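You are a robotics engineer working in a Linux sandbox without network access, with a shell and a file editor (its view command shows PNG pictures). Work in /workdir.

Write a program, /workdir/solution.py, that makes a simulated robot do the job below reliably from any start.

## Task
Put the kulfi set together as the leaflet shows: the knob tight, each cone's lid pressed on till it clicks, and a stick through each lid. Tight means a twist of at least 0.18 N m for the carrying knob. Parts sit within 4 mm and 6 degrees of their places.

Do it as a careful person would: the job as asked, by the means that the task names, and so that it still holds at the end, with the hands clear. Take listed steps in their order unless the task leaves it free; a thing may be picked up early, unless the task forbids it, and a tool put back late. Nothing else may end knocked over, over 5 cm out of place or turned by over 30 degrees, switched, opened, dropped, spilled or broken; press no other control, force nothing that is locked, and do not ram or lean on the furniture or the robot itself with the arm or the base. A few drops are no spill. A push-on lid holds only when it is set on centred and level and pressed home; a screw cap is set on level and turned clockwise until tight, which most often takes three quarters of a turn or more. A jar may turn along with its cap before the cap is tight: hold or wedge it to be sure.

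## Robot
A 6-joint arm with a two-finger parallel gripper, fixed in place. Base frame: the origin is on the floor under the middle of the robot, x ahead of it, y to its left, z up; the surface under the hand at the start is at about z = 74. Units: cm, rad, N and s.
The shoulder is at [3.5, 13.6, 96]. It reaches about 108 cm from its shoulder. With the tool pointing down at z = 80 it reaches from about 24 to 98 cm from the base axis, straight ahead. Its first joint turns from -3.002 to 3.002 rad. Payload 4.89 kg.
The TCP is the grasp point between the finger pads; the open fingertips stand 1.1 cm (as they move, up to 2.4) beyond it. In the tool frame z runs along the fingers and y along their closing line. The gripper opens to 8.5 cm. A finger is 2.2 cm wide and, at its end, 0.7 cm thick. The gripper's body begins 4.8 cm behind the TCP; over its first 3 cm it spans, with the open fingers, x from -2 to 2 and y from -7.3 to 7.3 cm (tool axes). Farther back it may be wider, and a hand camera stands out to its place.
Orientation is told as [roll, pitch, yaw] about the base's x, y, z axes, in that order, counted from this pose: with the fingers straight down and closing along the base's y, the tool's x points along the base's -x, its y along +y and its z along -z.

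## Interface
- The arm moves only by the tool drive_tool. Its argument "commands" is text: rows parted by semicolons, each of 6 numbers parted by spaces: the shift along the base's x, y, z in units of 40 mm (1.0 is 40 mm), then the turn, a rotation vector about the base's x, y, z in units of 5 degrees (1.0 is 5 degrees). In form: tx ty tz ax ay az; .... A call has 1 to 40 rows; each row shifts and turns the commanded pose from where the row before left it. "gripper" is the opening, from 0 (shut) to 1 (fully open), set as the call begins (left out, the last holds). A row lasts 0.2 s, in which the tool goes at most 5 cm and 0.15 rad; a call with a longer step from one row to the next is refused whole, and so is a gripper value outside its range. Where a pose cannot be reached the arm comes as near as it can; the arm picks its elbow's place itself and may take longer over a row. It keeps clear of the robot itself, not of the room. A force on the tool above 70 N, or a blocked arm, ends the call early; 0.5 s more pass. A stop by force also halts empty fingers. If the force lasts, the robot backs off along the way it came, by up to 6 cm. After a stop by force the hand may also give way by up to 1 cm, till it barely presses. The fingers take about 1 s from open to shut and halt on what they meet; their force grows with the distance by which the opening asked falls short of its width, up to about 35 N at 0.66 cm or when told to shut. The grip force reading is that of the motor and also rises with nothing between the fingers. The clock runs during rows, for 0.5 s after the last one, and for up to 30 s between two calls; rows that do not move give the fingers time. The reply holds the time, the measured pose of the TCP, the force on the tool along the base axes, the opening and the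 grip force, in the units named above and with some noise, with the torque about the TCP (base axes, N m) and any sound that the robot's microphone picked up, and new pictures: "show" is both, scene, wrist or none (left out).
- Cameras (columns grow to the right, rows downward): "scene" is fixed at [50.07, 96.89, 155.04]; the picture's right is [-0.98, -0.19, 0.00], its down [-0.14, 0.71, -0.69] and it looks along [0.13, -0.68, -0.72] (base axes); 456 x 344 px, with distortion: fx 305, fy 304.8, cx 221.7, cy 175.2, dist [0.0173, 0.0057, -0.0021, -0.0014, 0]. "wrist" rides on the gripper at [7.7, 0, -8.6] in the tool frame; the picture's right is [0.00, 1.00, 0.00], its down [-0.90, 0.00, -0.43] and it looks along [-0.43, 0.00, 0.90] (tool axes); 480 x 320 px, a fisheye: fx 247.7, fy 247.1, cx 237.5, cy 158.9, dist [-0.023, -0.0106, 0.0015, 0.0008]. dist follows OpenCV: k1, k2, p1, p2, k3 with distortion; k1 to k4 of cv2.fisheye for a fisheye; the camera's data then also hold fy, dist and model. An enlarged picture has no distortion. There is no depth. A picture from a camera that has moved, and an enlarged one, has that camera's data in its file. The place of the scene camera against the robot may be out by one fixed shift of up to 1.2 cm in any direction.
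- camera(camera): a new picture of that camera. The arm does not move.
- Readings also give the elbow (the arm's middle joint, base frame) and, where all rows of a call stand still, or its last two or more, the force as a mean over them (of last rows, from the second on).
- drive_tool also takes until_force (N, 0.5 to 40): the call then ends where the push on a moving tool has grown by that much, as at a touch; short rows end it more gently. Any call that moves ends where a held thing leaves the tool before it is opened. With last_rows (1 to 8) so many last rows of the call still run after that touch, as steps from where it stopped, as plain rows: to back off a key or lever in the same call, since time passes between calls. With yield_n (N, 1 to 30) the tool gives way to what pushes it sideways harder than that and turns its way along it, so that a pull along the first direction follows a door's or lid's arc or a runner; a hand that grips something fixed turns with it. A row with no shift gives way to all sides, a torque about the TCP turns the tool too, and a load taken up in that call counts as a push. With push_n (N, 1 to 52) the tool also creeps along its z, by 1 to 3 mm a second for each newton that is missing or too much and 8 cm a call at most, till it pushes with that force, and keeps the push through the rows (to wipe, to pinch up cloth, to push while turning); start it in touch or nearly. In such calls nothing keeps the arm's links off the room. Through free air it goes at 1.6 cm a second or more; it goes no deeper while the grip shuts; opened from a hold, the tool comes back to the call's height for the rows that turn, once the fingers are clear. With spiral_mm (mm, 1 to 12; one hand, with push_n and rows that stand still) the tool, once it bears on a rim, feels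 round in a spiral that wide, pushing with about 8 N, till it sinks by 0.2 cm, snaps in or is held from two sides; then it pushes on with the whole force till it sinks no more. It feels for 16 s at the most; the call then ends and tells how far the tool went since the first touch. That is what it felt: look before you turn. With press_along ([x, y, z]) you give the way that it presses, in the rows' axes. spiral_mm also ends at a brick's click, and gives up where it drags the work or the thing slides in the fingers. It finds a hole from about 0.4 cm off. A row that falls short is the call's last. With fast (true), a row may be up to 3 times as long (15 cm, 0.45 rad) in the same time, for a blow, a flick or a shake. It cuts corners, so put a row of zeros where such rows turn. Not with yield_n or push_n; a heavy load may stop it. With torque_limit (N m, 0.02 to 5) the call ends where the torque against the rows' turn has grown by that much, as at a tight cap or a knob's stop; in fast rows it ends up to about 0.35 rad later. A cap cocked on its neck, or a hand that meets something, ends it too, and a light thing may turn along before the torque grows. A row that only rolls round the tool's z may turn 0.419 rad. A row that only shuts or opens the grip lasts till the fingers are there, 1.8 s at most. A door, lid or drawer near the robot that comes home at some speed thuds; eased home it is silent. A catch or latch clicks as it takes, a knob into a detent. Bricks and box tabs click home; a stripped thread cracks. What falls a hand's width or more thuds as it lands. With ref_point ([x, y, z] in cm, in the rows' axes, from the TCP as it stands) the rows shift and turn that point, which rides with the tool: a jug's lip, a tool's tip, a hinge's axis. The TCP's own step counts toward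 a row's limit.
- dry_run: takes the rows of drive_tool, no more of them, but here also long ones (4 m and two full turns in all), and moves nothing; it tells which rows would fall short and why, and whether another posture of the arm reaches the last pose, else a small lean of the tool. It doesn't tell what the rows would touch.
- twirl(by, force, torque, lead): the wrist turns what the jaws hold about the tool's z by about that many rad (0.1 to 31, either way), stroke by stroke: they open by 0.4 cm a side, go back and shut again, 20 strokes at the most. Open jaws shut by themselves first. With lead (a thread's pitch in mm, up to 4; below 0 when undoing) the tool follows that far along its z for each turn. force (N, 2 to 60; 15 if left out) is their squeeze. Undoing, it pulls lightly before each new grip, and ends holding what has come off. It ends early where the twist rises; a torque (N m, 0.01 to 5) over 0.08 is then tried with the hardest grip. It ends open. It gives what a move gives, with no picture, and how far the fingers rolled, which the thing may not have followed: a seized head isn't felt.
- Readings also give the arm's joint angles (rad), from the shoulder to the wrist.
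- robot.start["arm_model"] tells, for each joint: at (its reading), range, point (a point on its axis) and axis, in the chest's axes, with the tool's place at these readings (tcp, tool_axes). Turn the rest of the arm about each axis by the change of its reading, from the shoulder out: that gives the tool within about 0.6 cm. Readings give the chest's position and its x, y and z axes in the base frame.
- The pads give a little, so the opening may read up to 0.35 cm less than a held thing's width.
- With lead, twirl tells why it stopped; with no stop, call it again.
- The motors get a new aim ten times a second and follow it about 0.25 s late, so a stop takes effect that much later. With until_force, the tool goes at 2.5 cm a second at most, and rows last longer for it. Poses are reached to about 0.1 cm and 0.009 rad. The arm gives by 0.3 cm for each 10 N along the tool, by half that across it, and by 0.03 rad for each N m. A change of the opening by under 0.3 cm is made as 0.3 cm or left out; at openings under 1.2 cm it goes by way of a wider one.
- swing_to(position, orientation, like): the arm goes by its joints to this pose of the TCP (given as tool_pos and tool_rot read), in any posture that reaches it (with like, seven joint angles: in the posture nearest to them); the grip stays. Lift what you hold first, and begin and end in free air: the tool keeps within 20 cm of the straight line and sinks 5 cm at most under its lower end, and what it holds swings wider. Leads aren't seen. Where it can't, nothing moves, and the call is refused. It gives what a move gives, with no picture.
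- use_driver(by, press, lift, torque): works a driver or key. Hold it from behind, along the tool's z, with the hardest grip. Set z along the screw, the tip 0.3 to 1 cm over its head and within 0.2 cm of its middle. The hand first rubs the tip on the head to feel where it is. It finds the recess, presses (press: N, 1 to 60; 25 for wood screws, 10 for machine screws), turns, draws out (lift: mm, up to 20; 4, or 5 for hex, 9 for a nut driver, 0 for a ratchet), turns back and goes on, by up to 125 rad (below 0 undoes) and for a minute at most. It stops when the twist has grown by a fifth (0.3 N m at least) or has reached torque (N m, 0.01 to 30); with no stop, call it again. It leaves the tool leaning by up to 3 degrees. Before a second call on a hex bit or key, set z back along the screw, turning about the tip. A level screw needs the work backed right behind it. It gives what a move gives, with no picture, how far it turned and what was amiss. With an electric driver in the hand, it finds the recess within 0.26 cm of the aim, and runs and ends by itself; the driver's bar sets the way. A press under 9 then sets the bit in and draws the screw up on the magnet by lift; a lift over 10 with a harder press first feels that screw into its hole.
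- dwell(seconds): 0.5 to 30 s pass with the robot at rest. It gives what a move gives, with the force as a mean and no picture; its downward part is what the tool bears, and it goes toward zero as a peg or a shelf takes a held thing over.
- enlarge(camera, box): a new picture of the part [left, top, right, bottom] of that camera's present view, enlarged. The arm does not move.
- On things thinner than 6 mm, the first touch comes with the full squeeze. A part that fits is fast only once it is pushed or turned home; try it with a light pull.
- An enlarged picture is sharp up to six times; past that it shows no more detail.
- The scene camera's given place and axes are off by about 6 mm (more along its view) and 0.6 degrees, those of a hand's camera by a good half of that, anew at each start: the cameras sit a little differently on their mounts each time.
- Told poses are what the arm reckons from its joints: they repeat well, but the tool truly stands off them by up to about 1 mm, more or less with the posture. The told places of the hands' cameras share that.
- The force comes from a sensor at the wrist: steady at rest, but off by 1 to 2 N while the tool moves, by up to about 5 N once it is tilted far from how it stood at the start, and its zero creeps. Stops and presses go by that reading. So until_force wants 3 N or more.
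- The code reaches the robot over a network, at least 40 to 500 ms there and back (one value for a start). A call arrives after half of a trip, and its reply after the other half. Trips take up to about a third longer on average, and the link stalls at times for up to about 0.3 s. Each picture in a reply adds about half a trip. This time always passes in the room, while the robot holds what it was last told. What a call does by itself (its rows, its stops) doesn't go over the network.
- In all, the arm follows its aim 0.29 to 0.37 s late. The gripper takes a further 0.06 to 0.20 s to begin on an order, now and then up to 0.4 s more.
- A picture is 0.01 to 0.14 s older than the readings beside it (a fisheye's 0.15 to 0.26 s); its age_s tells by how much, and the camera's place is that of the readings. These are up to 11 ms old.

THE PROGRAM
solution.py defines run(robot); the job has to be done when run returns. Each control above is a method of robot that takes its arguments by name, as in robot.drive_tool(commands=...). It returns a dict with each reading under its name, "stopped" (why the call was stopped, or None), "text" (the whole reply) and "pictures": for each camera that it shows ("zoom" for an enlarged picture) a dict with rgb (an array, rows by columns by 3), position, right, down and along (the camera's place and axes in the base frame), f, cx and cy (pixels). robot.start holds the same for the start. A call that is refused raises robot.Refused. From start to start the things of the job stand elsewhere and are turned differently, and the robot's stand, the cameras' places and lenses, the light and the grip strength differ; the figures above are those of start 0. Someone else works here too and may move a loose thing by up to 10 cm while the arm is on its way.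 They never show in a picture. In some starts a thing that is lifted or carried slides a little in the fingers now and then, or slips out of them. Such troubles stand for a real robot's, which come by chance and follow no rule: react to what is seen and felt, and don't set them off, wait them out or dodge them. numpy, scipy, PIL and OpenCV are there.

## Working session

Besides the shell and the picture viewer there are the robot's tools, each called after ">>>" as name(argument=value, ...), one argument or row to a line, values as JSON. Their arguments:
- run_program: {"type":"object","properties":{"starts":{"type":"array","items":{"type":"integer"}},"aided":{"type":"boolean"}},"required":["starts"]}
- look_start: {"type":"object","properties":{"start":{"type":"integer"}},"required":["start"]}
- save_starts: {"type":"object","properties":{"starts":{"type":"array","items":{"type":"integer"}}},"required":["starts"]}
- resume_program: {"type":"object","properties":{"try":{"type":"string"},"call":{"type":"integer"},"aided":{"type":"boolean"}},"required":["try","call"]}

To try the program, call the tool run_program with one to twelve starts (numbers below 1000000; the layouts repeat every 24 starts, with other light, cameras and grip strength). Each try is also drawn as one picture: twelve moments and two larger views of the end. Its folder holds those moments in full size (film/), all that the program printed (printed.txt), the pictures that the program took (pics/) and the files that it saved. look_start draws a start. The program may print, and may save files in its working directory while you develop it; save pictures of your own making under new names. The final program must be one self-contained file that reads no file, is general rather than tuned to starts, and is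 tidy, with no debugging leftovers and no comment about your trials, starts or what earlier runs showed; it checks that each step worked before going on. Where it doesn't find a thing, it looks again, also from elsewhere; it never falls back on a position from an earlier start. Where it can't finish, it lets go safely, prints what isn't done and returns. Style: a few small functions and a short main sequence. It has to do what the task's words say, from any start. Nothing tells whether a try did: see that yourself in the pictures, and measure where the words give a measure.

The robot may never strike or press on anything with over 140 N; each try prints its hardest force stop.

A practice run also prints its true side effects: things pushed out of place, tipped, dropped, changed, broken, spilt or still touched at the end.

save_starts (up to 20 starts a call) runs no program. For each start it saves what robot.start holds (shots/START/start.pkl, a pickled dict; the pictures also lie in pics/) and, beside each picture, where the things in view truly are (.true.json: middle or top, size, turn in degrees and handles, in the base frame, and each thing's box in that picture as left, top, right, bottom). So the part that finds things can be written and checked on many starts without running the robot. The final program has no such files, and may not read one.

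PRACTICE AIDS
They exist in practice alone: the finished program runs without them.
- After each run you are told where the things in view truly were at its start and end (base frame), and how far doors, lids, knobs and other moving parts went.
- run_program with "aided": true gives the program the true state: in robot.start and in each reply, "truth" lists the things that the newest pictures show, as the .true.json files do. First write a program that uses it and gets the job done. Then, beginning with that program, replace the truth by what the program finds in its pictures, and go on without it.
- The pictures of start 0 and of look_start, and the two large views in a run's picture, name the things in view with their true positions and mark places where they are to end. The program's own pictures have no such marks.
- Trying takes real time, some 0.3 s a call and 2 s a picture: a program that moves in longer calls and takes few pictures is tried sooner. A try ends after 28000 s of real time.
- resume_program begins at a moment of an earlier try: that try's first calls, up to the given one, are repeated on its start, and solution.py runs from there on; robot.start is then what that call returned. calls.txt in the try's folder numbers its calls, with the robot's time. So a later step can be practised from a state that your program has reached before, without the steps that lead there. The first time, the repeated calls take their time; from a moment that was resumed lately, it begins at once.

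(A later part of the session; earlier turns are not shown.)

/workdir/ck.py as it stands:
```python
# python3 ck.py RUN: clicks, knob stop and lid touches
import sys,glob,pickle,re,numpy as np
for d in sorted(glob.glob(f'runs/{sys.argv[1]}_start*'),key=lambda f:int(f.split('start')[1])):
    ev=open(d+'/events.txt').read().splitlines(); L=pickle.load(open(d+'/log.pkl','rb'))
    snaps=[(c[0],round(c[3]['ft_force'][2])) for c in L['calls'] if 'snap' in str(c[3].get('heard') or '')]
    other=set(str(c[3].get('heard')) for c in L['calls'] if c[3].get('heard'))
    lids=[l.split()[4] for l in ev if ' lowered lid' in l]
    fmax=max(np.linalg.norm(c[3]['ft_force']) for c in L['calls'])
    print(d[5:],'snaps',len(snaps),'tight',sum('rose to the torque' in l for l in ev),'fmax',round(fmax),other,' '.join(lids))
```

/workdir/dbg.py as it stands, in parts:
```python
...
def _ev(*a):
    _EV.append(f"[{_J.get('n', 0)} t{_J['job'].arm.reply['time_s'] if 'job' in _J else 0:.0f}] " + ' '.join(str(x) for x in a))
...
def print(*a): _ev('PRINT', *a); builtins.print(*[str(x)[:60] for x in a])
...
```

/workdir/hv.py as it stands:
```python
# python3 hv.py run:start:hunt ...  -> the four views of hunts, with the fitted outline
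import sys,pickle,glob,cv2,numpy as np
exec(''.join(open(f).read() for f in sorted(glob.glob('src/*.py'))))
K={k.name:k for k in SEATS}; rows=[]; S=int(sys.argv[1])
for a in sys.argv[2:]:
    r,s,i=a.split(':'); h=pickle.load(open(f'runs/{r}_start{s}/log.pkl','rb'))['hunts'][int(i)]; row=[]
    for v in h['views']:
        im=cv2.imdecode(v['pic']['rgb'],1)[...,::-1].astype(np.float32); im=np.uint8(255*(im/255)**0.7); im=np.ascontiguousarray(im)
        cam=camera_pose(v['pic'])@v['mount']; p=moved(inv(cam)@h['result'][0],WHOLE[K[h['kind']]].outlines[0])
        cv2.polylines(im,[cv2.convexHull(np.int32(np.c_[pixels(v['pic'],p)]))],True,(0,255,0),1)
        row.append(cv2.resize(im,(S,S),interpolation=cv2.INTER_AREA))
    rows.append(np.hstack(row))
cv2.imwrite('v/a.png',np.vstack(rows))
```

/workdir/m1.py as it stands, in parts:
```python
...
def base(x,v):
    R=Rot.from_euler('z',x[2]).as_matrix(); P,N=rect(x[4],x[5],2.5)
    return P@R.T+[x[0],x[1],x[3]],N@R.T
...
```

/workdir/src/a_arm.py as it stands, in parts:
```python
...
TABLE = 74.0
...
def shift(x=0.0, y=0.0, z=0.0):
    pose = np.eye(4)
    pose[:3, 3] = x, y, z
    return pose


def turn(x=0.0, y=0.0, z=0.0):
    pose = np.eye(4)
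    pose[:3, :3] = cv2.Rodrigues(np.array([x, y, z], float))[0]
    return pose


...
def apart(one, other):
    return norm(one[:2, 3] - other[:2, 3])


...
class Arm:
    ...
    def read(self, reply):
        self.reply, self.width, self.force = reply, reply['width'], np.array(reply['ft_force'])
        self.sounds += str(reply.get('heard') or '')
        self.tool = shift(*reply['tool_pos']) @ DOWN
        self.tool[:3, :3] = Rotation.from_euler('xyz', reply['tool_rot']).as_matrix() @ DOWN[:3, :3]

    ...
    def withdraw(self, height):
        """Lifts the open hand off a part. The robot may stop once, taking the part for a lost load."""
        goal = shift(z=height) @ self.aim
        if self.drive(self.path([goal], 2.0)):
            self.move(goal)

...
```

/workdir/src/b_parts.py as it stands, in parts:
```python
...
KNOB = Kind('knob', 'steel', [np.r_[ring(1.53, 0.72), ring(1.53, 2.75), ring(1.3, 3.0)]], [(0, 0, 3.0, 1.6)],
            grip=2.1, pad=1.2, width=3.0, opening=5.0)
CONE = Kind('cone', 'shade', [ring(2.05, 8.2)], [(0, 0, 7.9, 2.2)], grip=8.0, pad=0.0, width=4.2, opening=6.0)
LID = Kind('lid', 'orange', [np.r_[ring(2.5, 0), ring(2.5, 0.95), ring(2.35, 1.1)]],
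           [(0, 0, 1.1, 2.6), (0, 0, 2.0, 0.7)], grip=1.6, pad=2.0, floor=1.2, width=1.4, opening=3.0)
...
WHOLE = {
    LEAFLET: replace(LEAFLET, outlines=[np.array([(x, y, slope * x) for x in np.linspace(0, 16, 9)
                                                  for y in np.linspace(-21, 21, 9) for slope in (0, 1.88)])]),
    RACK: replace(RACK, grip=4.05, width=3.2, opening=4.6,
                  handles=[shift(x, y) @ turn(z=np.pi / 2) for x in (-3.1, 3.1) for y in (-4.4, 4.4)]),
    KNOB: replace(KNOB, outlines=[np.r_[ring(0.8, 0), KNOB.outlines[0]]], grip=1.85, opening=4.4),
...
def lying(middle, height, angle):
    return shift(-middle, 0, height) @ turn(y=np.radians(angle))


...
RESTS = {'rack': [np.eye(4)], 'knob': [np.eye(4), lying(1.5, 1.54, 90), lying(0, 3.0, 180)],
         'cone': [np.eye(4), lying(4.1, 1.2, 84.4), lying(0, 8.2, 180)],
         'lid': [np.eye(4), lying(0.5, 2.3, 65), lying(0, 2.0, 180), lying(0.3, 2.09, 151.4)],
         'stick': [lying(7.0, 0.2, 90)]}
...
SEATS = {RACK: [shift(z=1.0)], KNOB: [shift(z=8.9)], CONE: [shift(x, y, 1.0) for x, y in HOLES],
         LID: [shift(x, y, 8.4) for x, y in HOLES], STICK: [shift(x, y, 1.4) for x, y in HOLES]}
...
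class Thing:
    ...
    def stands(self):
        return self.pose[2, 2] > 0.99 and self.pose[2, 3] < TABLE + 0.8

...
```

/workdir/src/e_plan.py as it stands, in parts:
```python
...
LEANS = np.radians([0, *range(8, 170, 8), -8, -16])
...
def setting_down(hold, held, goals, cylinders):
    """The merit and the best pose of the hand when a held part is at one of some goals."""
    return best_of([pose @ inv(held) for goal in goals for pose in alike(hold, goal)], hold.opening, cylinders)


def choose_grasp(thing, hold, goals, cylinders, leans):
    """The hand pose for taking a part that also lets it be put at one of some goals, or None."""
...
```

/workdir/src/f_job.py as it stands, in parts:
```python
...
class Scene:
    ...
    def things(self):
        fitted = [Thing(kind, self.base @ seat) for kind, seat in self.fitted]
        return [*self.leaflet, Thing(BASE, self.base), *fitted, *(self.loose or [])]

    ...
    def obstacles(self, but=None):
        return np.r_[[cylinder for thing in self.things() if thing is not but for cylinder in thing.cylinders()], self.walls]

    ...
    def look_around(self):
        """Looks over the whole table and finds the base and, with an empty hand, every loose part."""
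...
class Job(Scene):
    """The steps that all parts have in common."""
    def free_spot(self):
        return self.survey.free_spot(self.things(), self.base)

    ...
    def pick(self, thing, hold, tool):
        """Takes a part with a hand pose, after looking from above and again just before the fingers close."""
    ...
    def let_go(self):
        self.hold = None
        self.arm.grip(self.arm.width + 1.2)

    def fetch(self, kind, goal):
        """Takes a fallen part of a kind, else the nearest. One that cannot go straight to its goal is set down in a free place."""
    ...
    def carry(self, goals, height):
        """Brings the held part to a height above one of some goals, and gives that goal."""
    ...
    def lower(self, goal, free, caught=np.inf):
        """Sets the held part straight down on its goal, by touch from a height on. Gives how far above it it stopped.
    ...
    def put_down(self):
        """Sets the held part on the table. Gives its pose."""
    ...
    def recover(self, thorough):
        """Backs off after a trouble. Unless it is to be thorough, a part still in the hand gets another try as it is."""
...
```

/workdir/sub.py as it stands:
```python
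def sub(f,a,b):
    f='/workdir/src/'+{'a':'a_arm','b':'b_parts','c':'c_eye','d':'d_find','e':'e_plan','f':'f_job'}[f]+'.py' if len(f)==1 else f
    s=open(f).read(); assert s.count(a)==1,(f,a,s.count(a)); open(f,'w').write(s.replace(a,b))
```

```bash
cd /workdir && cat > t16.py <<'E'
import glob,time
exec(''.join(open(f).read() for f in sorted(glob.glob('src/*.py'))))
cyl=np.array([[200,0,80,1.]])
def ang(tool): return round(float(np.degrees(np.arccos(-tool[2,2].clip(-1,1)))))
for kind,rests in ((LID,RESTS['lid'][2:]),(KNOB,RESTS['knob'][2:]),(CONE,RESTS['cone'][2:])):
  for rest in rests:
    for x,y,yaw in ((50,0,0),(70,20,1),(90,10,2),(40,40,4),(80,-20,3)):
        t=Thing(kind,shift(x,y,TABLE)@turn(z=yaw)@rest); res=[]
        for a in ((65,70,80,90) if kind is LID else (90,)):
            r=RESTS[kind.name][1] if kind is not LID else lying(0.5,2.5*np.sin(np.radians(a))+.04,a)
            goals=[shift(55,30,TABLE)@turn(z=k*np.pi/4)@r for k in range(8)]
            tool=choose_grasp(t,WHOLE[kind],goals,cyl,LEANS)
            res.append(None if tool is None else (ang(tool),ang(setting_down(WHOLE[kind],inv(tool)@t.pose,goals,cyl)[1])))
        print(kind.name,rest[2,2].round(2),x,y,res)
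E
python3 t16.py
```

```text
lid -1.0 50 0 [None, (60, 50), (52, 48), (44, 46)]
lid -1.0 70 20 [None, (60, 50), (52, 48), (44, 46)]
lid -1.0 90 10 [None, (60, 50), (52, 48), (44, 46)]
lid -1.0 40 40 [None, (60, 50), (52, 48), (44, 46)]
lid -1.0 80 -20 [None, (60, 50), (52, 48), (44, 46)]
lid -0.88 50 0 [(47, 39), (39, 42), (39, 32), (31, 30)]
lid -0.88 70 20 [(47, 39), (39, 42), (39, 32), (31, 30)]
lid -0.88 90 10 [(47, 39), (39, 42), (39, 32), (31, 30)]
lid -0.88 40 40 [(47, 39), (39, 42), (39, 32), (31, 30)]
lid -0.88 80 -20 [(47, 39), (39, 42), (39, 32), (31, 30)]
knob -1.0 50 0 [(52, 38)]
knob -1.0 70 20 [(52, 38)]
knob -1.0 90 10 [(52, 38)]
knob -1.0 40 40 [(52, 38)]
knob -1.0 80 -20 [(52, 38)]
cone -1.0 50 0 [(52, 44)]
cone -1.0 70 20 [(52, 44)]
cone -1.0 90 10 [(52, 44)]
cone -1.0 40 40 [(52, 44)]
cone -1.0 80 -20 [(52, 44)]
```

```bash
cd /workdir && python3 - <<'E'
from sub import sub
sub('b',"lying(0.5, 2.3, 65), lying(0, 2.0, 180)","lying(0.5, 2.1, 55), lying(0.5, 2.4, 70), lying(0, 2.0, 180)")
sub('f',"for rest in RESTS[kind.name][:2]]","for rest in RESTS[kind.name] if rest[2, 2] > -0.5]")
sub('f','"""The poses of a part that stands in a free place, and those of one that lies there."""','"""The poses of a part in a free place: those in which it stands, then those in which it lies."""')
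E
cat > flip.txt <<'E'
def _place(job,thing,rest):
    hold=WHOLE[thing.kind]; spot=job.free_spot(); goals=[spot@turn(z=k*np.pi/4)@rest for k in range(8)]
    job.pick(thing,hold,choose_grasp(thing,hold,goals,job.obstacles(thing),LEANS)); goal=job.carry(goals,4.5); job.lower(goal,3.0); job.let_go(); job.arm.withdraw(7)
    job.look_around(); return ([t for t in job.loose if t.kind is thing.kind and not t.stands()]+[t for t in job.loose if t.kind is thing.kind])[0]
def _run(robot):
    job=Job(robot); job.look_around()
    for kind,rests in ((LID,[lying(0,2.7,105)]),(KNOB,RESTS['knob'][1:]),(LID,[lying(0,2.7,105),RESTS['lid'][3]])):
        try:
            thing=min((t for t in job.loose if t.kind is kind and t.stands()),key=lambda t:-min(apart(t.pose,o.pose) for o in job.things() if o is not t))
            for rest in rests: thing=_place(job,thing,rest)
        except Exception as t: print('setup',t); job.recover(True)
        _ev('DROPPED',kind.name)
        for attempt in range(3):
            try:
                if attempt: job.recover(True)
                for _ in range(4):
                    if any(t.kind is kind and not t.stands() for t in job.loose): job.fetch(kind,job.base@SEATS[kind][0])
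                    if job.hold: job.put_down()
                break
            except Trouble as t: print(kind.name,t)
        job.look_around(); print(kind.name,[int(t.stands()) for t in job.loose if t.kind is kind])
E
python3 mk.py "$(cat flip.txt)"
```

```text
(no output)
```

>>> run_program(
  starts=[93,94,100],
)

```text
start 93: the program ran to its end; ended at 857 s after 371 calls; force stops 0; side effects: none; picture: runs/038_start93/film.png
truly, at the start (base frame, cm): carrier base middle [64.1, 38.6, 79.1], turned 78.0 degrees; cone rack middle [51.8, 74.5, 77.9], turned 19.0 degrees; kulfi cone middle [59.3, 20.6, 78.1], turned -15.0 degrees; bamboo stick middle [85.9, 57.1, 81.5], turned -115.0 degrees; kulfi cone middle [80.8, 25.9, 78.1], turned -1.0 degrees; bamboo stick middle [84.2, 53.5, 81.5], turned -115.0 degrees; kulfi cone middle [68.3, -17.0, 78.1], turned 64.0 degrees; bamboo stick middle [82.5, 49.9, 81.5], turned -115.0 degrees; kulfi cone middle [81.6, 14.3, 78.1], turned 7.0 degrees; bamboo stick middle [89.5, 55.9, 81.5], turned -115.0 degrees; kulfi cone middle [81.8, 34.1, 78.1], turned -86.0 degrees; bamboo stick middle [87.6, 51.9, 81.5], turned -115.0 degrees; kulfi cone middle [93.2, -8.1, 78.1], turned -41.0 degrees; bamboo stick middle [86.1, 48.6, 81.5], turned -115.0 degrees; carrying knob middle [49.8, 31.4, 75.5], turned 58.0 degrees; cone lid middle [51.6, 19.4, 75.0], turned -169.0 degrees
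truly, at the end (base frame, cm): carrier base middle [64.1, 38.6, 79.1], turned 78.0 degrees; cone rack middle [51.8, 74.5, 77.9], turned 19.0 degrees; kulfi cone middle [59.3, 20.6, 78.1], turned -15.0 degrees; bamboo stick middle [85.9, 57.1, 81.5], turned -115.0 degrees; kulfi cone middle [80.8, 25.9, 78.1], turned -1.0 degrees; bamboo stick middle [84.2, 53.5, 81.5], turned -115.0 degrees; kulfi cone middle [68.3, -17.0, 78.1], turned 64.0 degrees; bamboo stick middle [82.5, 49.9, 81.5], turned -115.0 degrees; kulfi cone middle [81.6, 14.3, 78.1], turned 7.0 degrees; bamboo stick middle [89.5, 55.9, 81.5], turned -115.0 degrees; kulfi cone middle [81.8, 34.1, 78.1], turned -86.0 degrees; bamboo stick middle [87.6, 51.9, 81.5], turned -115.0 degrees; kulfi cone middle [93.2, -8.1, 78.1], turned -41.0 degrees; bamboo stick middle [86.1, 48.6, 81.5], turned -115.0 degrees; carrying knob middle [40.3, 30.0, 75.5], turned 55.0 degrees; cone lid middle [51.6, 19.4, 75.0], turned -169.0 degrees
setup 'NoneType' object is not subscriptable
lid [1, 1, 1, 1, 1, 1]
knob [1]
setup 'NoneType' object is not subscriptable
lid [1, 1, 1, 1, 1, 1]

start 94: the program ran to its end; ended at 854 s after 369 calls; force stops 0; side effects: none; picture: runs/038_start94/film.png
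truly, at the start (base frame, cm): carrier base middle [66.0, 25.4, 79.1], turned -81.0 degrees; cone rack middle [81.3, 66.3, 77.9], turned 31.0 degrees; kulfi cone middle [46.0, 24.2, 78.1], turned 104.0 degrees; bamboo stick middle [75.9, 49.1, 81.5], turned -100.0 degrees; kulfi cone middle [45.5, 17.2, 78.1], turned 78.0 degrees; bamboo stick middle [75.1, 45.2, 81.5], turned -100.0 degrees; bamboo stick middle [74.4, 41.3, 81.5], turned -100.0 degrees; kulfi cone middle [77.7, -5.9, 78.1], turned -29.0 degrees; bamboo stick middle [79.7, 48.9, 81.5], turned -100.0 degrees; kulfi cone middle [53.5, 6.0, 78.1], turned -15.0 degrees; bamboo stick middle [78.9, 44.5, 81.5], turned -100.0 degrees; kulfi cone middle [92.1, 3.6, 78.1], turned 149.0 degrees; bamboo stick middle [78.2, 41.0, 81.5], turned -100.0 degrees; carrying knob middle [54.8, 54.7, 75.5], turned -158.0 degrees; cone lid middle [66.5, 2.6, 75.0], turned 166.0 degrees; cone lid middle [66.5, -18.3, 75.0], turned 143.0 degrees
truly, at the end (base frame, cm): carrier base middle [66.0, 25.4, 79.1], turned -81.0 degrees; cone rack middle [81.3, 66.3, 77.9], turned 31.0 degrees; kulfi cone middle [46.0, 24.2, 78.1], turned 104.0 degrees; bamboo stick middle [75.9, 49.1, 81.5], turned -100.0 degrees; kulfi cone middle [45.5, 17.2, 78.1], turned 78.0 degrees; bamboo stick middle [75.1, 45.2, 81.5], turned -100.0 degrees; kulfi cone middle [88.3, -7.2, 78.1], turned -36.0 degrees; bamboo stick middle [74.4, 41.3, 81.5], turned -100.0 degrees; kulfi cone middle [77.7, -5.9, 78.1], turned -29.0 degrees; bamboo stick middle [79.7, 48.9, 81.5], turned -100.0 degrees; kulfi cone middle [53.5, 6.0, 78.1], turned -15.0 degrees; bamboo stick middle [78.9, 44.5, 81.5], turned -100.0 degrees; kulfi cone middle [92.1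, 3.6, 78.1], turned 149.0 degrees; bamboo stick middle [78.2, 41.0, 81.5], turned -100.0 degrees; carrying knob middle [51.9, -10.4, 75.5], turned 136.0 degrees; cone lid middle [66.5, 2.6, 75.0], turned 166.0 degrees
setup 'NoneType' object is not subscriptable
lid [1, 1, 1, 1, 1, 1]
knob [1]
setup 'NoneType' object is not subscriptable
lid [1, 1, 1, 1, 1, 1]

start 100: the program ran to its end; ended at 924 s after 370 calls; force stops 0; side effects: none; picture: runs/038_start100/film.png
truly, at the start (base frame, cm): carrier base middle [82.2, 28.3, 79.1], turned -97.0 degrees; cone rack middle [57.6, 49.9, 77.9], turned 36.0 degrees; kulfi cone middle [66.9, 15.2, 78.1], turned -92.0 degrees; bamboo stick middle [85.4, 53.7, 81.5], turned -111.0 degrees; kulfi cone middle [54.6, -9.8, 78.1], turned 106.0 degrees; bamboo stick middle [84.0, 50.0, 81.5], turned -111.0 degrees; kulfi cone middle [83.6, -16.3, 78.1], turned -170.0 degrees; bamboo stick middle [82.6, 46.3, 81.5], turned -111.0 degrees; kulfi cone middle [76.3, 4.1, 78.1], turned 179.0 degrees; bamboo stick middle [89.1, 52.8, 81.5], turned -111.0 degrees; kulfi cone middle [72.3, -3.7, 78.1], turned 116.0 degrees; bamboo stick middle [87.5, 48.7, 81.5], turned -111.0 degrees; kulfi cone middle [72.4, -12.1, 78.1], turned -48.0 degrees; bamboo stick middle [86.3, 45.3, 81.5], turned -111.0 degrees; carrying knob middle [65.6, 69.6, 75.5], turned -146.0 degrees; cone lid middle [44.2, 5.4, 75.0], turned 65.0 degrees
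truly, at the end (base frame, cm): carrier base middle [82.2, 28.3, 79.1], turned -97.0 degrees; cone rack middle [57.6, 49.9, 77.9], turned 36.0 degrees; kulfi cone middle [66.9, 15.2, 78.1], turned -92.0 degrees; bamboo stick middle [85.4, 53.7, 81.5], turned -111.0 degrees; kulfi cone middle [54.6, -9.8, 78.1], turned 106.0 degrees; bamboo stick middle [84.0, 50.0, 81.5], turned -111.0 degrees; kulfi cone middle [83.6, -16.3, 78.1], turned -170.0 degrees; bamboo stick middle [82.6, 46.3, 81.5], turned -111.0 degrees; kulfi cone middle [76.3, 4.1, 78.1], turned 179.0 degrees; bamboo stick middle [89.1, 52.8, 81.5], turned -111.0 degrees; kulfi cone middle [72.3, -3.7, 78.1], turned 116.0 degrees; bamboo stick middle [87.5, 48.7, 81.5], turned -111.0 degrees; kulfi cone middle [72.4, -12.1, 78.1], turned -48.0 degrees; bamboo stick middle [86.3, 45.3, 81.5], turned -111.0 degrees; carrying knob middle [41.0, -19.1, 75.5], turned 150.0 degrees; cone lid middle [44.2, 5.4, 75.0], turned 65.0 degrees
setup 'NoneType' object is not subscriptable
lid [1, 1, 1, 1, 1, 1]
knob [1]
setup 'NoneType' object is not subscriptable
lid [1, 1, 1, 1, 1, 1]
```

```bash
cd /workdir; python3 ev.py 038 | grep -E '==|HUNT|pick|DROP|lowered' | cut -c1-110; cat > t17.py <<'E'
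import glob,time
exec(''.join(open(f).read() for f in sorted(glob.glob('src/*.py'))))
cyl=np.array([[200,0,80,1.]])
t=Thing(LID,shift(55,0,TABLE))
for a in (90,95,100,105):
  for h in (2.7,4,6):
    goals=[shift(55,30,TABLE)@turn(z=k*np.pi/4)@lying(0,h,a) for k in range(8)]
    print(a,h,choose_grasp(t,WHOLE[LID],goals,cyl,LEANS) is not None)
E
python3 t17.py | tr '\n' ';'
```

```text
== 038_start93
  [67 t142] DROPPED lid
  [97 t210] pick WHOLE[KNOB] 49.8,31.1,74.0 tilt 40 spin -0.1 room 2.4
  [152 t347] HUNT 0 knob 41.9,45.6,75.5 q=0.92 40.7,45.0,75.5 axis 0.71,0.70,0.00
  [152 t347] pick WHOLE[KNOB] 40.7,45.0,75.5 tilt 38 spin 0.1 room 2.8
  [165 t382] lowered table 0.43 off -0.02,0.05
  [206 t480] HUNT 1 knob 40.4,29.7,75.5 q=0.96 40.4,29.9,77.0 axis 0.00,0.00,-1.00
  [206 t480] DROPPED knob
  [206 t480] pick WHOLE[KNOB] 40.4,29.9,77.0 tilt 52 spin 0.0 room 1.6
  [261 t611] HUNT 2 knob 41.8,46.2,75.5 q=0.92 40.7,45.4,75.5 axis 0.67,0.74,0.00
  [261 t611] pick WHOLE[KNOB] 40.7,45.4,75.5 tilt 50 spin 0.1 room 2.6
  [341 t790] DROPPED lid
== 038_start94
  [66 t141] DROPPED lid
  [96 t208] pick WHOLE[KNOB] 54.9,54.6,74.0 tilt 40 spin -0.2 room 2.4
  [109 t245] lowered table 0.33 off 0.01,0.03
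  [150 t343] HUNT 0 knob 43.0,40.3,75.5 q=0.87 42.2,39.2,75.5 axis 0.70,0.71,0.00
  [150 t343] pick WHOLE[KNOB] 42.2,39.2,75.5 tilt 38 spin 0.2 room 2.8
  [164 t383] lowered table 0.52 off -0.02,-0.01
  [204 t475] HUNT 1 knob 51.6,-10.5,75.5 q=0.97 51.9,-10.6,77.0 axis 0.00,-0.00,-1.00
  [204 t475] DROPPED knob
  [204 t475] pick WHOLE[KNOB] 51.9,-10.6,77.0 tilt 52 spin -0.1 room 1.9
  [260 t612] HUNT 2 knob 43.3,39.9,75.5 q=0.86 42.2,38.8,75.5 axis 0.75,0.66,0.00
  [260 t612] pick WHOLE[KNOB] 42.2,38.8,75.5 tilt 50 spin 0.1 room 2.6
  [339 t788] DROPPED lid
== 038_start100
  [66 t152] DROPPED lid
  [96 t224] pick WHOLE[KNOB] 66.0,70.0,74.0 tilt 40 spin -0.7 room 2.4
  [151 t372] HUNT 0 knob 42.8,21.8,75.5 q=0.87 40.9,21.6,75.5 axis 1.00,0.03,0.00
  [151 t372] pick WHOLE[KNOB] 40.9,21.6,75.5 tilt 38 spin -0.2 room 2.8
  [165 t415] lowered table 0.30 off 0.00,0.02
  [205 t515] HUNT 1 knob 41.4,-19.7,75.5 q=0.97 41.4,-19.4,77.0 axis 0.00,0.00,-1.00
  [205 t515] DROPPED knob
  [205 t515] pick WHOLE[KNOB] 41.4,-19.4,77.0 tilt 52 spin 0.4 room 2.2
  [261 t662] HUNT 2 knob 42.7,22.1,75.5 q=0.88 40.8,22.0,75.5 axis 1.00,-0.00,0.00
  [261 t662] pick WHOLE[KNOB] 40.8,22.0,75.5 tilt 50 spin -0.1 room 2.6
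  [340 t851] DROPPED lid
90 2.7 True;90 4 True;90 6 True;95 2.7 True;95 4 True;95 6 True;100 2.7 True;100 4 True;100 6 True;105 2.7 False;105 4 True;105 6 True;
```

```bash
cd /workdir && python3 - <<'E'
s=open('flip.txt').read()
s=s.replace("goal=job.carry(goals,4.5); job.lower(goal,3.0);","goal=job.carry(goals,0.3);")
s=s.replace("((LID,[lying(0,2.7,105)]),(KNOB,RESTS['knob'][1:]),(LID,[lying(0,2.7,105),RESTS['lid'][3]]))","((LID,[lying(0,4,106)]),(LID,[lying(0,4,106),RESTS['lid'][3]]),(LID,[lying(0,6,112)]))")
open('flip.txt','w').write(s)
E
python3 mk.py "$(cat flip.txt)"
```

```text
(no output)
```

>>> run_program(
  starts=[93,100],
)

```text
start 93: the program ran to its end; ended at 1214 s after 496 calls; force stops 0; side effects: none; picture: runs/039_start93/film.png
truly, at the start (base frame, cm): carrier base middle [64.1, 38.6, 79.1], turned 78.0 degrees; cone rack middle [51.8, 74.5, 77.9], turned 19.0 degrees; kulfi cone middle [59.3, 20.6, 78.1], turned -15.0 degrees; bamboo stick middle [85.9, 57.1, 81.5], turned -115.0 degrees; kulfi cone middle [80.8, 25.9, 78.1], turned -1.0 degrees; bamboo stick middle [84.2, 53.5, 81.5], turned -115.0 degrees; kulfi cone middle [68.3, -17.0, 78.1], turned 64.0 degrees; bamboo stick middle [82.5, 49.9, 81.5], turned -115.0 degrees; kulfi cone middle [81.6, 14.3, 78.1], turned 7.0 degrees; bamboo stick middle [89.5, 55.9, 81.5], turned -115.0 degrees; kulfi cone middle [81.8, 34.1, 78.1], turned -86.0 degrees; bamboo stick middle [87.6, 51.9, 81.5], turned -115.0 degrees; kulfi cone middle [93.2, -8.1, 78.1], turned -41.0 degrees; bamboo stick middle [86.1, 48.6, 81.5], turned -115.0 degrees; carrying knob middle [49.8, 31.4, 75.5], turned 58.0 degrees; cone lid middle [51.6, 19.4, 75.0], turned -169.0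 degrees
truly, at the end (base frame, cm): carrier base middle [64.1, 38.6, 79.1], turned 78.0 degrees; cone rack middle [51.8, 74.5, 77.9], turned 19.0 degrees; kulfi cone middle [52.1, 31.6, 75.7], turned -154.0 degrees; bamboo stick middle [85.9, 57.1, 81.5], turned -115.0 degrees; kulfi cone middle [80.8, 25.9, 78.1], turned -1.0 degrees; bamboo stick middle [84.2, 53.5, 81.5], turned -115.0 degrees; kulfi cone middle [68.3, -17.0, 78.1], turned 64.0 degrees; bamboo stick middle [82.5, 49.9, 81.5], turned -115.0 degrees; kulfi cone middle [81.6, 14.3, 78.1], turned 7.0 degrees; bamboo stick middle [89.5, 55.9, 81.5], turned -115.0 degrees; kulfi cone middle [81.8, 34.1, 78.1], turned -86.0 degrees; bamboo stick middle [87.6, 51.9, 81.5], turned -115.0 degrees; kulfi cone middle [93.2, -8.1, 78.1], turned -41.0 degrees; bamboo stick middle [86.1, 48.6, 81.5], turned -115.0 degrees; carrying knob middle [48.9, 31.3, 75.5], turned 57.0 degrees; cone lid middle [51.6, 19.4, 75.0], turned -169.0 degrees
lid [1, 1, 1, 1, 1, 1]
lid [1, 1, 1, 1, 1, 1]
setup 'NoneType' object is not subscriptable
lid [1, 1, 1, 1, 1, 1]

start 100: the program ran to its end; ended at 1046 s after 421 calls; force stops 0; side effects: none; picture: runs/039_start100/film.png
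truly, at the start (base frame, cm): carrier base middle [82.2, 28.3, 79.1], turned -97.0 degrees; cone rack middle [57.6, 49.9, 77.9], turned 36.0 degrees; kulfi cone middle [66.9, 15.2, 78.1], turned -92.0 degrees; bamboo stick middle [85.4, 53.7, 81.5], turned -111.0 degrees; kulfi cone middle [54.6, -9.8, 78.1], turned 106.0 degrees; bamboo stick middle [84.0, 50.0, 81.5], turned -111.0 degrees; kulfi cone middle [83.6, -16.3, 78.1], turned -170.0 degrees; bamboo stick middle [82.6, 46.3, 81.5], turned -111.0 degrees; kulfi cone middle [76.3, 4.1, 78.1], turned 179.0 degrees; bamboo stick middle [89.1, 52.8, 81.5], turned -111.0 degrees; kulfi cone middle [72.3, -3.7, 78.1], turned 116.0 degrees; bamboo stick middle [87.5, 48.7, 81.5], turned -111.0 degrees; kulfi cone middle [72.4, -12.1, 78.1], turned -48.0 degrees; bamboo stick middle [86.3, 45.3, 81.5], turned -111.0 degrees; carrying knob middle [65.6, 69.6, 75.5], turned -146.0 degrees; cone lid middle [44.2, 5.4, 75.0], turned 65.0 degrees
truly, at the end (base frame, cm): carrier base middle [82.2, 28.3, 79.1], turned -97.0 degrees; cone rack middle [57.6, 49.9, 77.9], turned 36.0 degrees; kulfi cone middle [66.9, 15.2, 78.1], turned -92.0 degrees; bamboo stick middle [85.4, 53.7, 81.5], turned -111.0 degrees; kulfi cone middle [54.6, -9.8, 78.1], turned 106.0 degrees; bamboo stick middle [84.0, 50.0, 81.5], turned -111.0 degrees; kulfi cone middle [83.6, -16.3, 78.1], turned -170.0 degrees; bamboo stick middle [82.6, 46.3, 81.5], turned -111.0 degrees; kulfi cone middle [76.3, 4.1, 78.1], turned 179.0 degrees; bamboo stick middle [89.1, 52.8, 81.5], turned -111.0 degrees; kulfi cone middle [72.3, -3.7, 78.1], turned 116.0 degrees; bamboo stick middle [87.5, 48.7, 81.5], turned -111.0 degrees; kulfi cone middle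 [72.4, -12.1, 78.1], turned -48.0 degrees; bamboo stick middle [86.3, 45.3, 81.5], turned -111.0 degrees; carrying knob middle [65.6, 69.6, 75.5], turned -146.0 degrees; cone lid middle [40.1, 23.8, 75.0], turned 85.0 degrees
lid [1, 1, 1, 1, 1, 1]
lid [1, 1, 1, 1, 1, 1]
setup 'NoneType' object is not subscriptable
lid [1, 1, 1, 1, 1, 1]
```

```bash
cd /workdir && python3 ev.py 039 | cut -c1-110
```

```text
== 039_start93
  [34 t70] pick WHOLE[LID] 54.5,-9.5,74.0 tilt 40 spin -0.1 room 2.1
  [87 t210] HUNT 0 cone 52.0,33.6,76.0 q=0.76 52.5,27.5,75.2 axis -0.09,0.99,0.10
  [95 t234] HUNT 1 lid 45.3,49.4,75.0 q=1.00 45.1,49.1,76.0 axis -0.00,0.00,-1.00
  [95 t234] SURVEY rlllllbssssssccccckcl c*(53,27) l*(45,49)
  [95 t234] DROPPED lid
  [95 t234] pick WHOLE[LID] 45.1,49.1,76.0 tilt 60 spin -0.0 room 0.3
  [150 t367] HUNT 2 cone 52.0,33.6,76.0 q=0.76 52.5,27.5,75.2 axis -0.10,0.99,0.10
  [158 t391] HUNT 3 lid 51.6,-7.6,75.0 q=1.00 51.7,-7.5,74.0 axis 0.00,0.00,1.00
  [158 t391] SURVEY rlllllbssssssccccckcl c*(53,27)
  [196 t476] HUNT 4 cone 52.0,33.6,76.0 q=0.79 52.5,27.5,75.2 axis -0.08,0.99,0.10
  [196 t476] SURVEY rllllllbssssssccccckc c*(53,27)
  [196 t476] PRINT lid [1, 1, 1, 1, 1, 1]
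  [196 t476] pick WHOLE[LID] 46.9,5.3,74.0 tilt 40 spin -0.4 room 2.1
  [248 t610] HUNT 5 cone 52.0,33.6,76.0 q=0.76 52.5,27.5,75.2 axis -0.10,0.99,0.10
  [256 t634] HUNT 6 lid 45.2,50.9,75.0 q=1.00 45.2,50.5,76.0 axis -0.00,0.00,-1.00
  [256 t634] SURVEY rlllllbssssssccccckcl c*(53,27) l*(45,51)
  [256 t634] pick WHOLE[LID] 45.2,50.5,76.0 tilt 12 spin -0.1 room 4.3
  [307 t753] HUNT 7 cone 52.0,33.6,76.0 q=0.75 52.5,27.5,75.2 axis -0.08,0.99,0.10
  [315 t778] HUNT 8 lid 41.8,5.6,75.0 q=1.00 41.6,5.8,76.0 axis -0.00,-0.00,-1.00
  [315 t778] SURVEY rlllllbssssssccccckcl c*(53,27) l*(42,6)
  [315 t778] DROPPED lid
  [315 t778] pick WHOLE[LID] 41.6,5.8,76.0 tilt 60 spin -0.0 room 0.3
  [371 t915] HUNT 9 cone 52.0,33.6,76.0 q=0.73 52.5,27.5,75.2 axis -0.09,0.99,0.10
  [379 t939] HUNT 10 lid 40.0,46.0,75.0 q=1.00 40.1,46.2,74.0 axis 0.00,0.00,1.00
  [379 t939] SURVEY rlllllbssssssccccckcl c*(53,27)
  [418 t1031] HUNT 11 cone 52.0,33.6,76.0 q=0.75 52.5,27.5,75.2 axis -0.09,0.99,0.10
  [418 t1031] SURVEY rllllllbssssssccccckc c*(53,27)
  [418 t1031] PRINT lid [1, 1, 1, 1, 1, 1]
  [418 t1031] PRINT setup 'NoneType' object is not subscriptable
  [458 t1124] HUNT 12 cone 52.0,33.6,76.0 q=0.77 52.6,27.4,75.2 axis -0.08,0.99,0.10
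  [458 t1124] SURVEY rllllllbssssssccccckc c*(53,27)
  [458 t1124] DROPPED lid
  [496 t1214] HUNT 13 cone 52.0,33.6,76.0 q=0.76 52.5,27.5,75.2 axis -0.10,0.99,0.10
  [496 t1214] SURVEY rllllllbssssssccccckc c*(53,27)
  [496 t1214] PRINT lid [1, 1, 1, 1, 1, 1]
== 039_start100
  [34 t75] pick WHOLE[LID] 44.3,5.3,74.0 tilt 40 spin -0.8 room 2.1
  [86 t212] HUNT 0 lid 47.8,21.0,75.0 q=1.00 47.6,20.8,76.0 axis 0.00,0.00,-1.00
  [86 t212] SURVEY rlllllbsssssscccccckl l*(48,21)
  [86 t212] DROPPED lid
  [86 t212] pick WHOLE[LID] 47.6,20.8,76.0 tilt 60 spin 0.0 room 0.3
  [141 t353] HUNT 1 lid 43.8,4.7,75.0 q=1.00 43.9,4.7,74.0 axis 0.00,0.00,1.00
  [141 t353] SURVEY rlllllbsssssscccccckl
  [171 t421] SURVEY rllllllbsssssscccccck
  [171 t421] PRINT lid [1, 1, 1, 1, 1, 1]
  [171 t421] pick WHOLE[LID] 43.8,4.6,74.0 tilt 40 spin -0.7 room 2.1
  [223 t557] HUNT 2 lid 46.3,21.8,75.0 q=1.00 46.0,21.7,76.0 axis 0.00,0.00,-1.00
  [223 t557] SURVEY rlllllbsssssscccccckl l*(46,22)
  [223 t557] pick WHOLE[LID] 46.0,21.7,76.0 tilt 12 spin -0.0 room 4.3
  [273 t682] HUNT 3 lid 45.5,3.3,75.0 q=1.00 45.3,3.6,76.0 axis -0.00,-0.00,-1.00
  [273 t682] SURVEY rlllllbsssssscccccckl l*(45,4)
  [273 t682] DROPPED lid
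  [273 t682] pick WHOLE[LID] 45.3,3.6,76.0 tilt 60 spin 0.0 room 0.3
  [329 t828] HUNT 4 lid 40.1,23.7,75.0 q=1.00 40.2,23.8,74.0 axis 0.00,0.00,1.00
  [329 t828] SURVEY rlllllbsssssscccccckl
  [359 t898] SURVEY rllllllbsssssscccccck
  [359 t898] PRINT lid [1, 1, 1, 1, 1, 1]
  [359 t898] PRINT setup 'NoneType' object is not subscriptable
  [391 t973] SURVEY rllllllbsssssscccccck
  [391 t973] DROPPED lid
  [421 t1046] SURVEY rllllllbsssssscccccck
  [421 t1046] PRINT lid [1, 1, 1, 1, 1, 1]
```

```bash
cd /workdir && ls && wc -l src/*.py
```

```text
c1.py
ck.py
dbg.py
dev.py
drops.py
e1.py
e2.py
e3.py
e4.py
e5.py
e6.py
e7.py
e8.py
ev.py
fix1.npy
flip.txt
geo.py
hv.py
lib0.py
m1.py
m2.py
mk.py
mont.py
pics
runs
shots
showlog.py
sl.py
solution.py
src
src_v1
src_v2
src_v3
start0
sub.py
sv.py
t1.py
t10.py
t11.py
t12.py
t13.py
t14.py
t15.py
t16.py
t17.py
t2.py
t3.py
t4.py
t5.py
t6.py
t7.py
t8.py
t9.py
v
  168 src/a_arm.py
  112 src/b_parts.py
  189 src/c_eye.py
  166 src/d_find.py
   97 src/e_plan.py
  468 src/f_job.py
 1200 total
```

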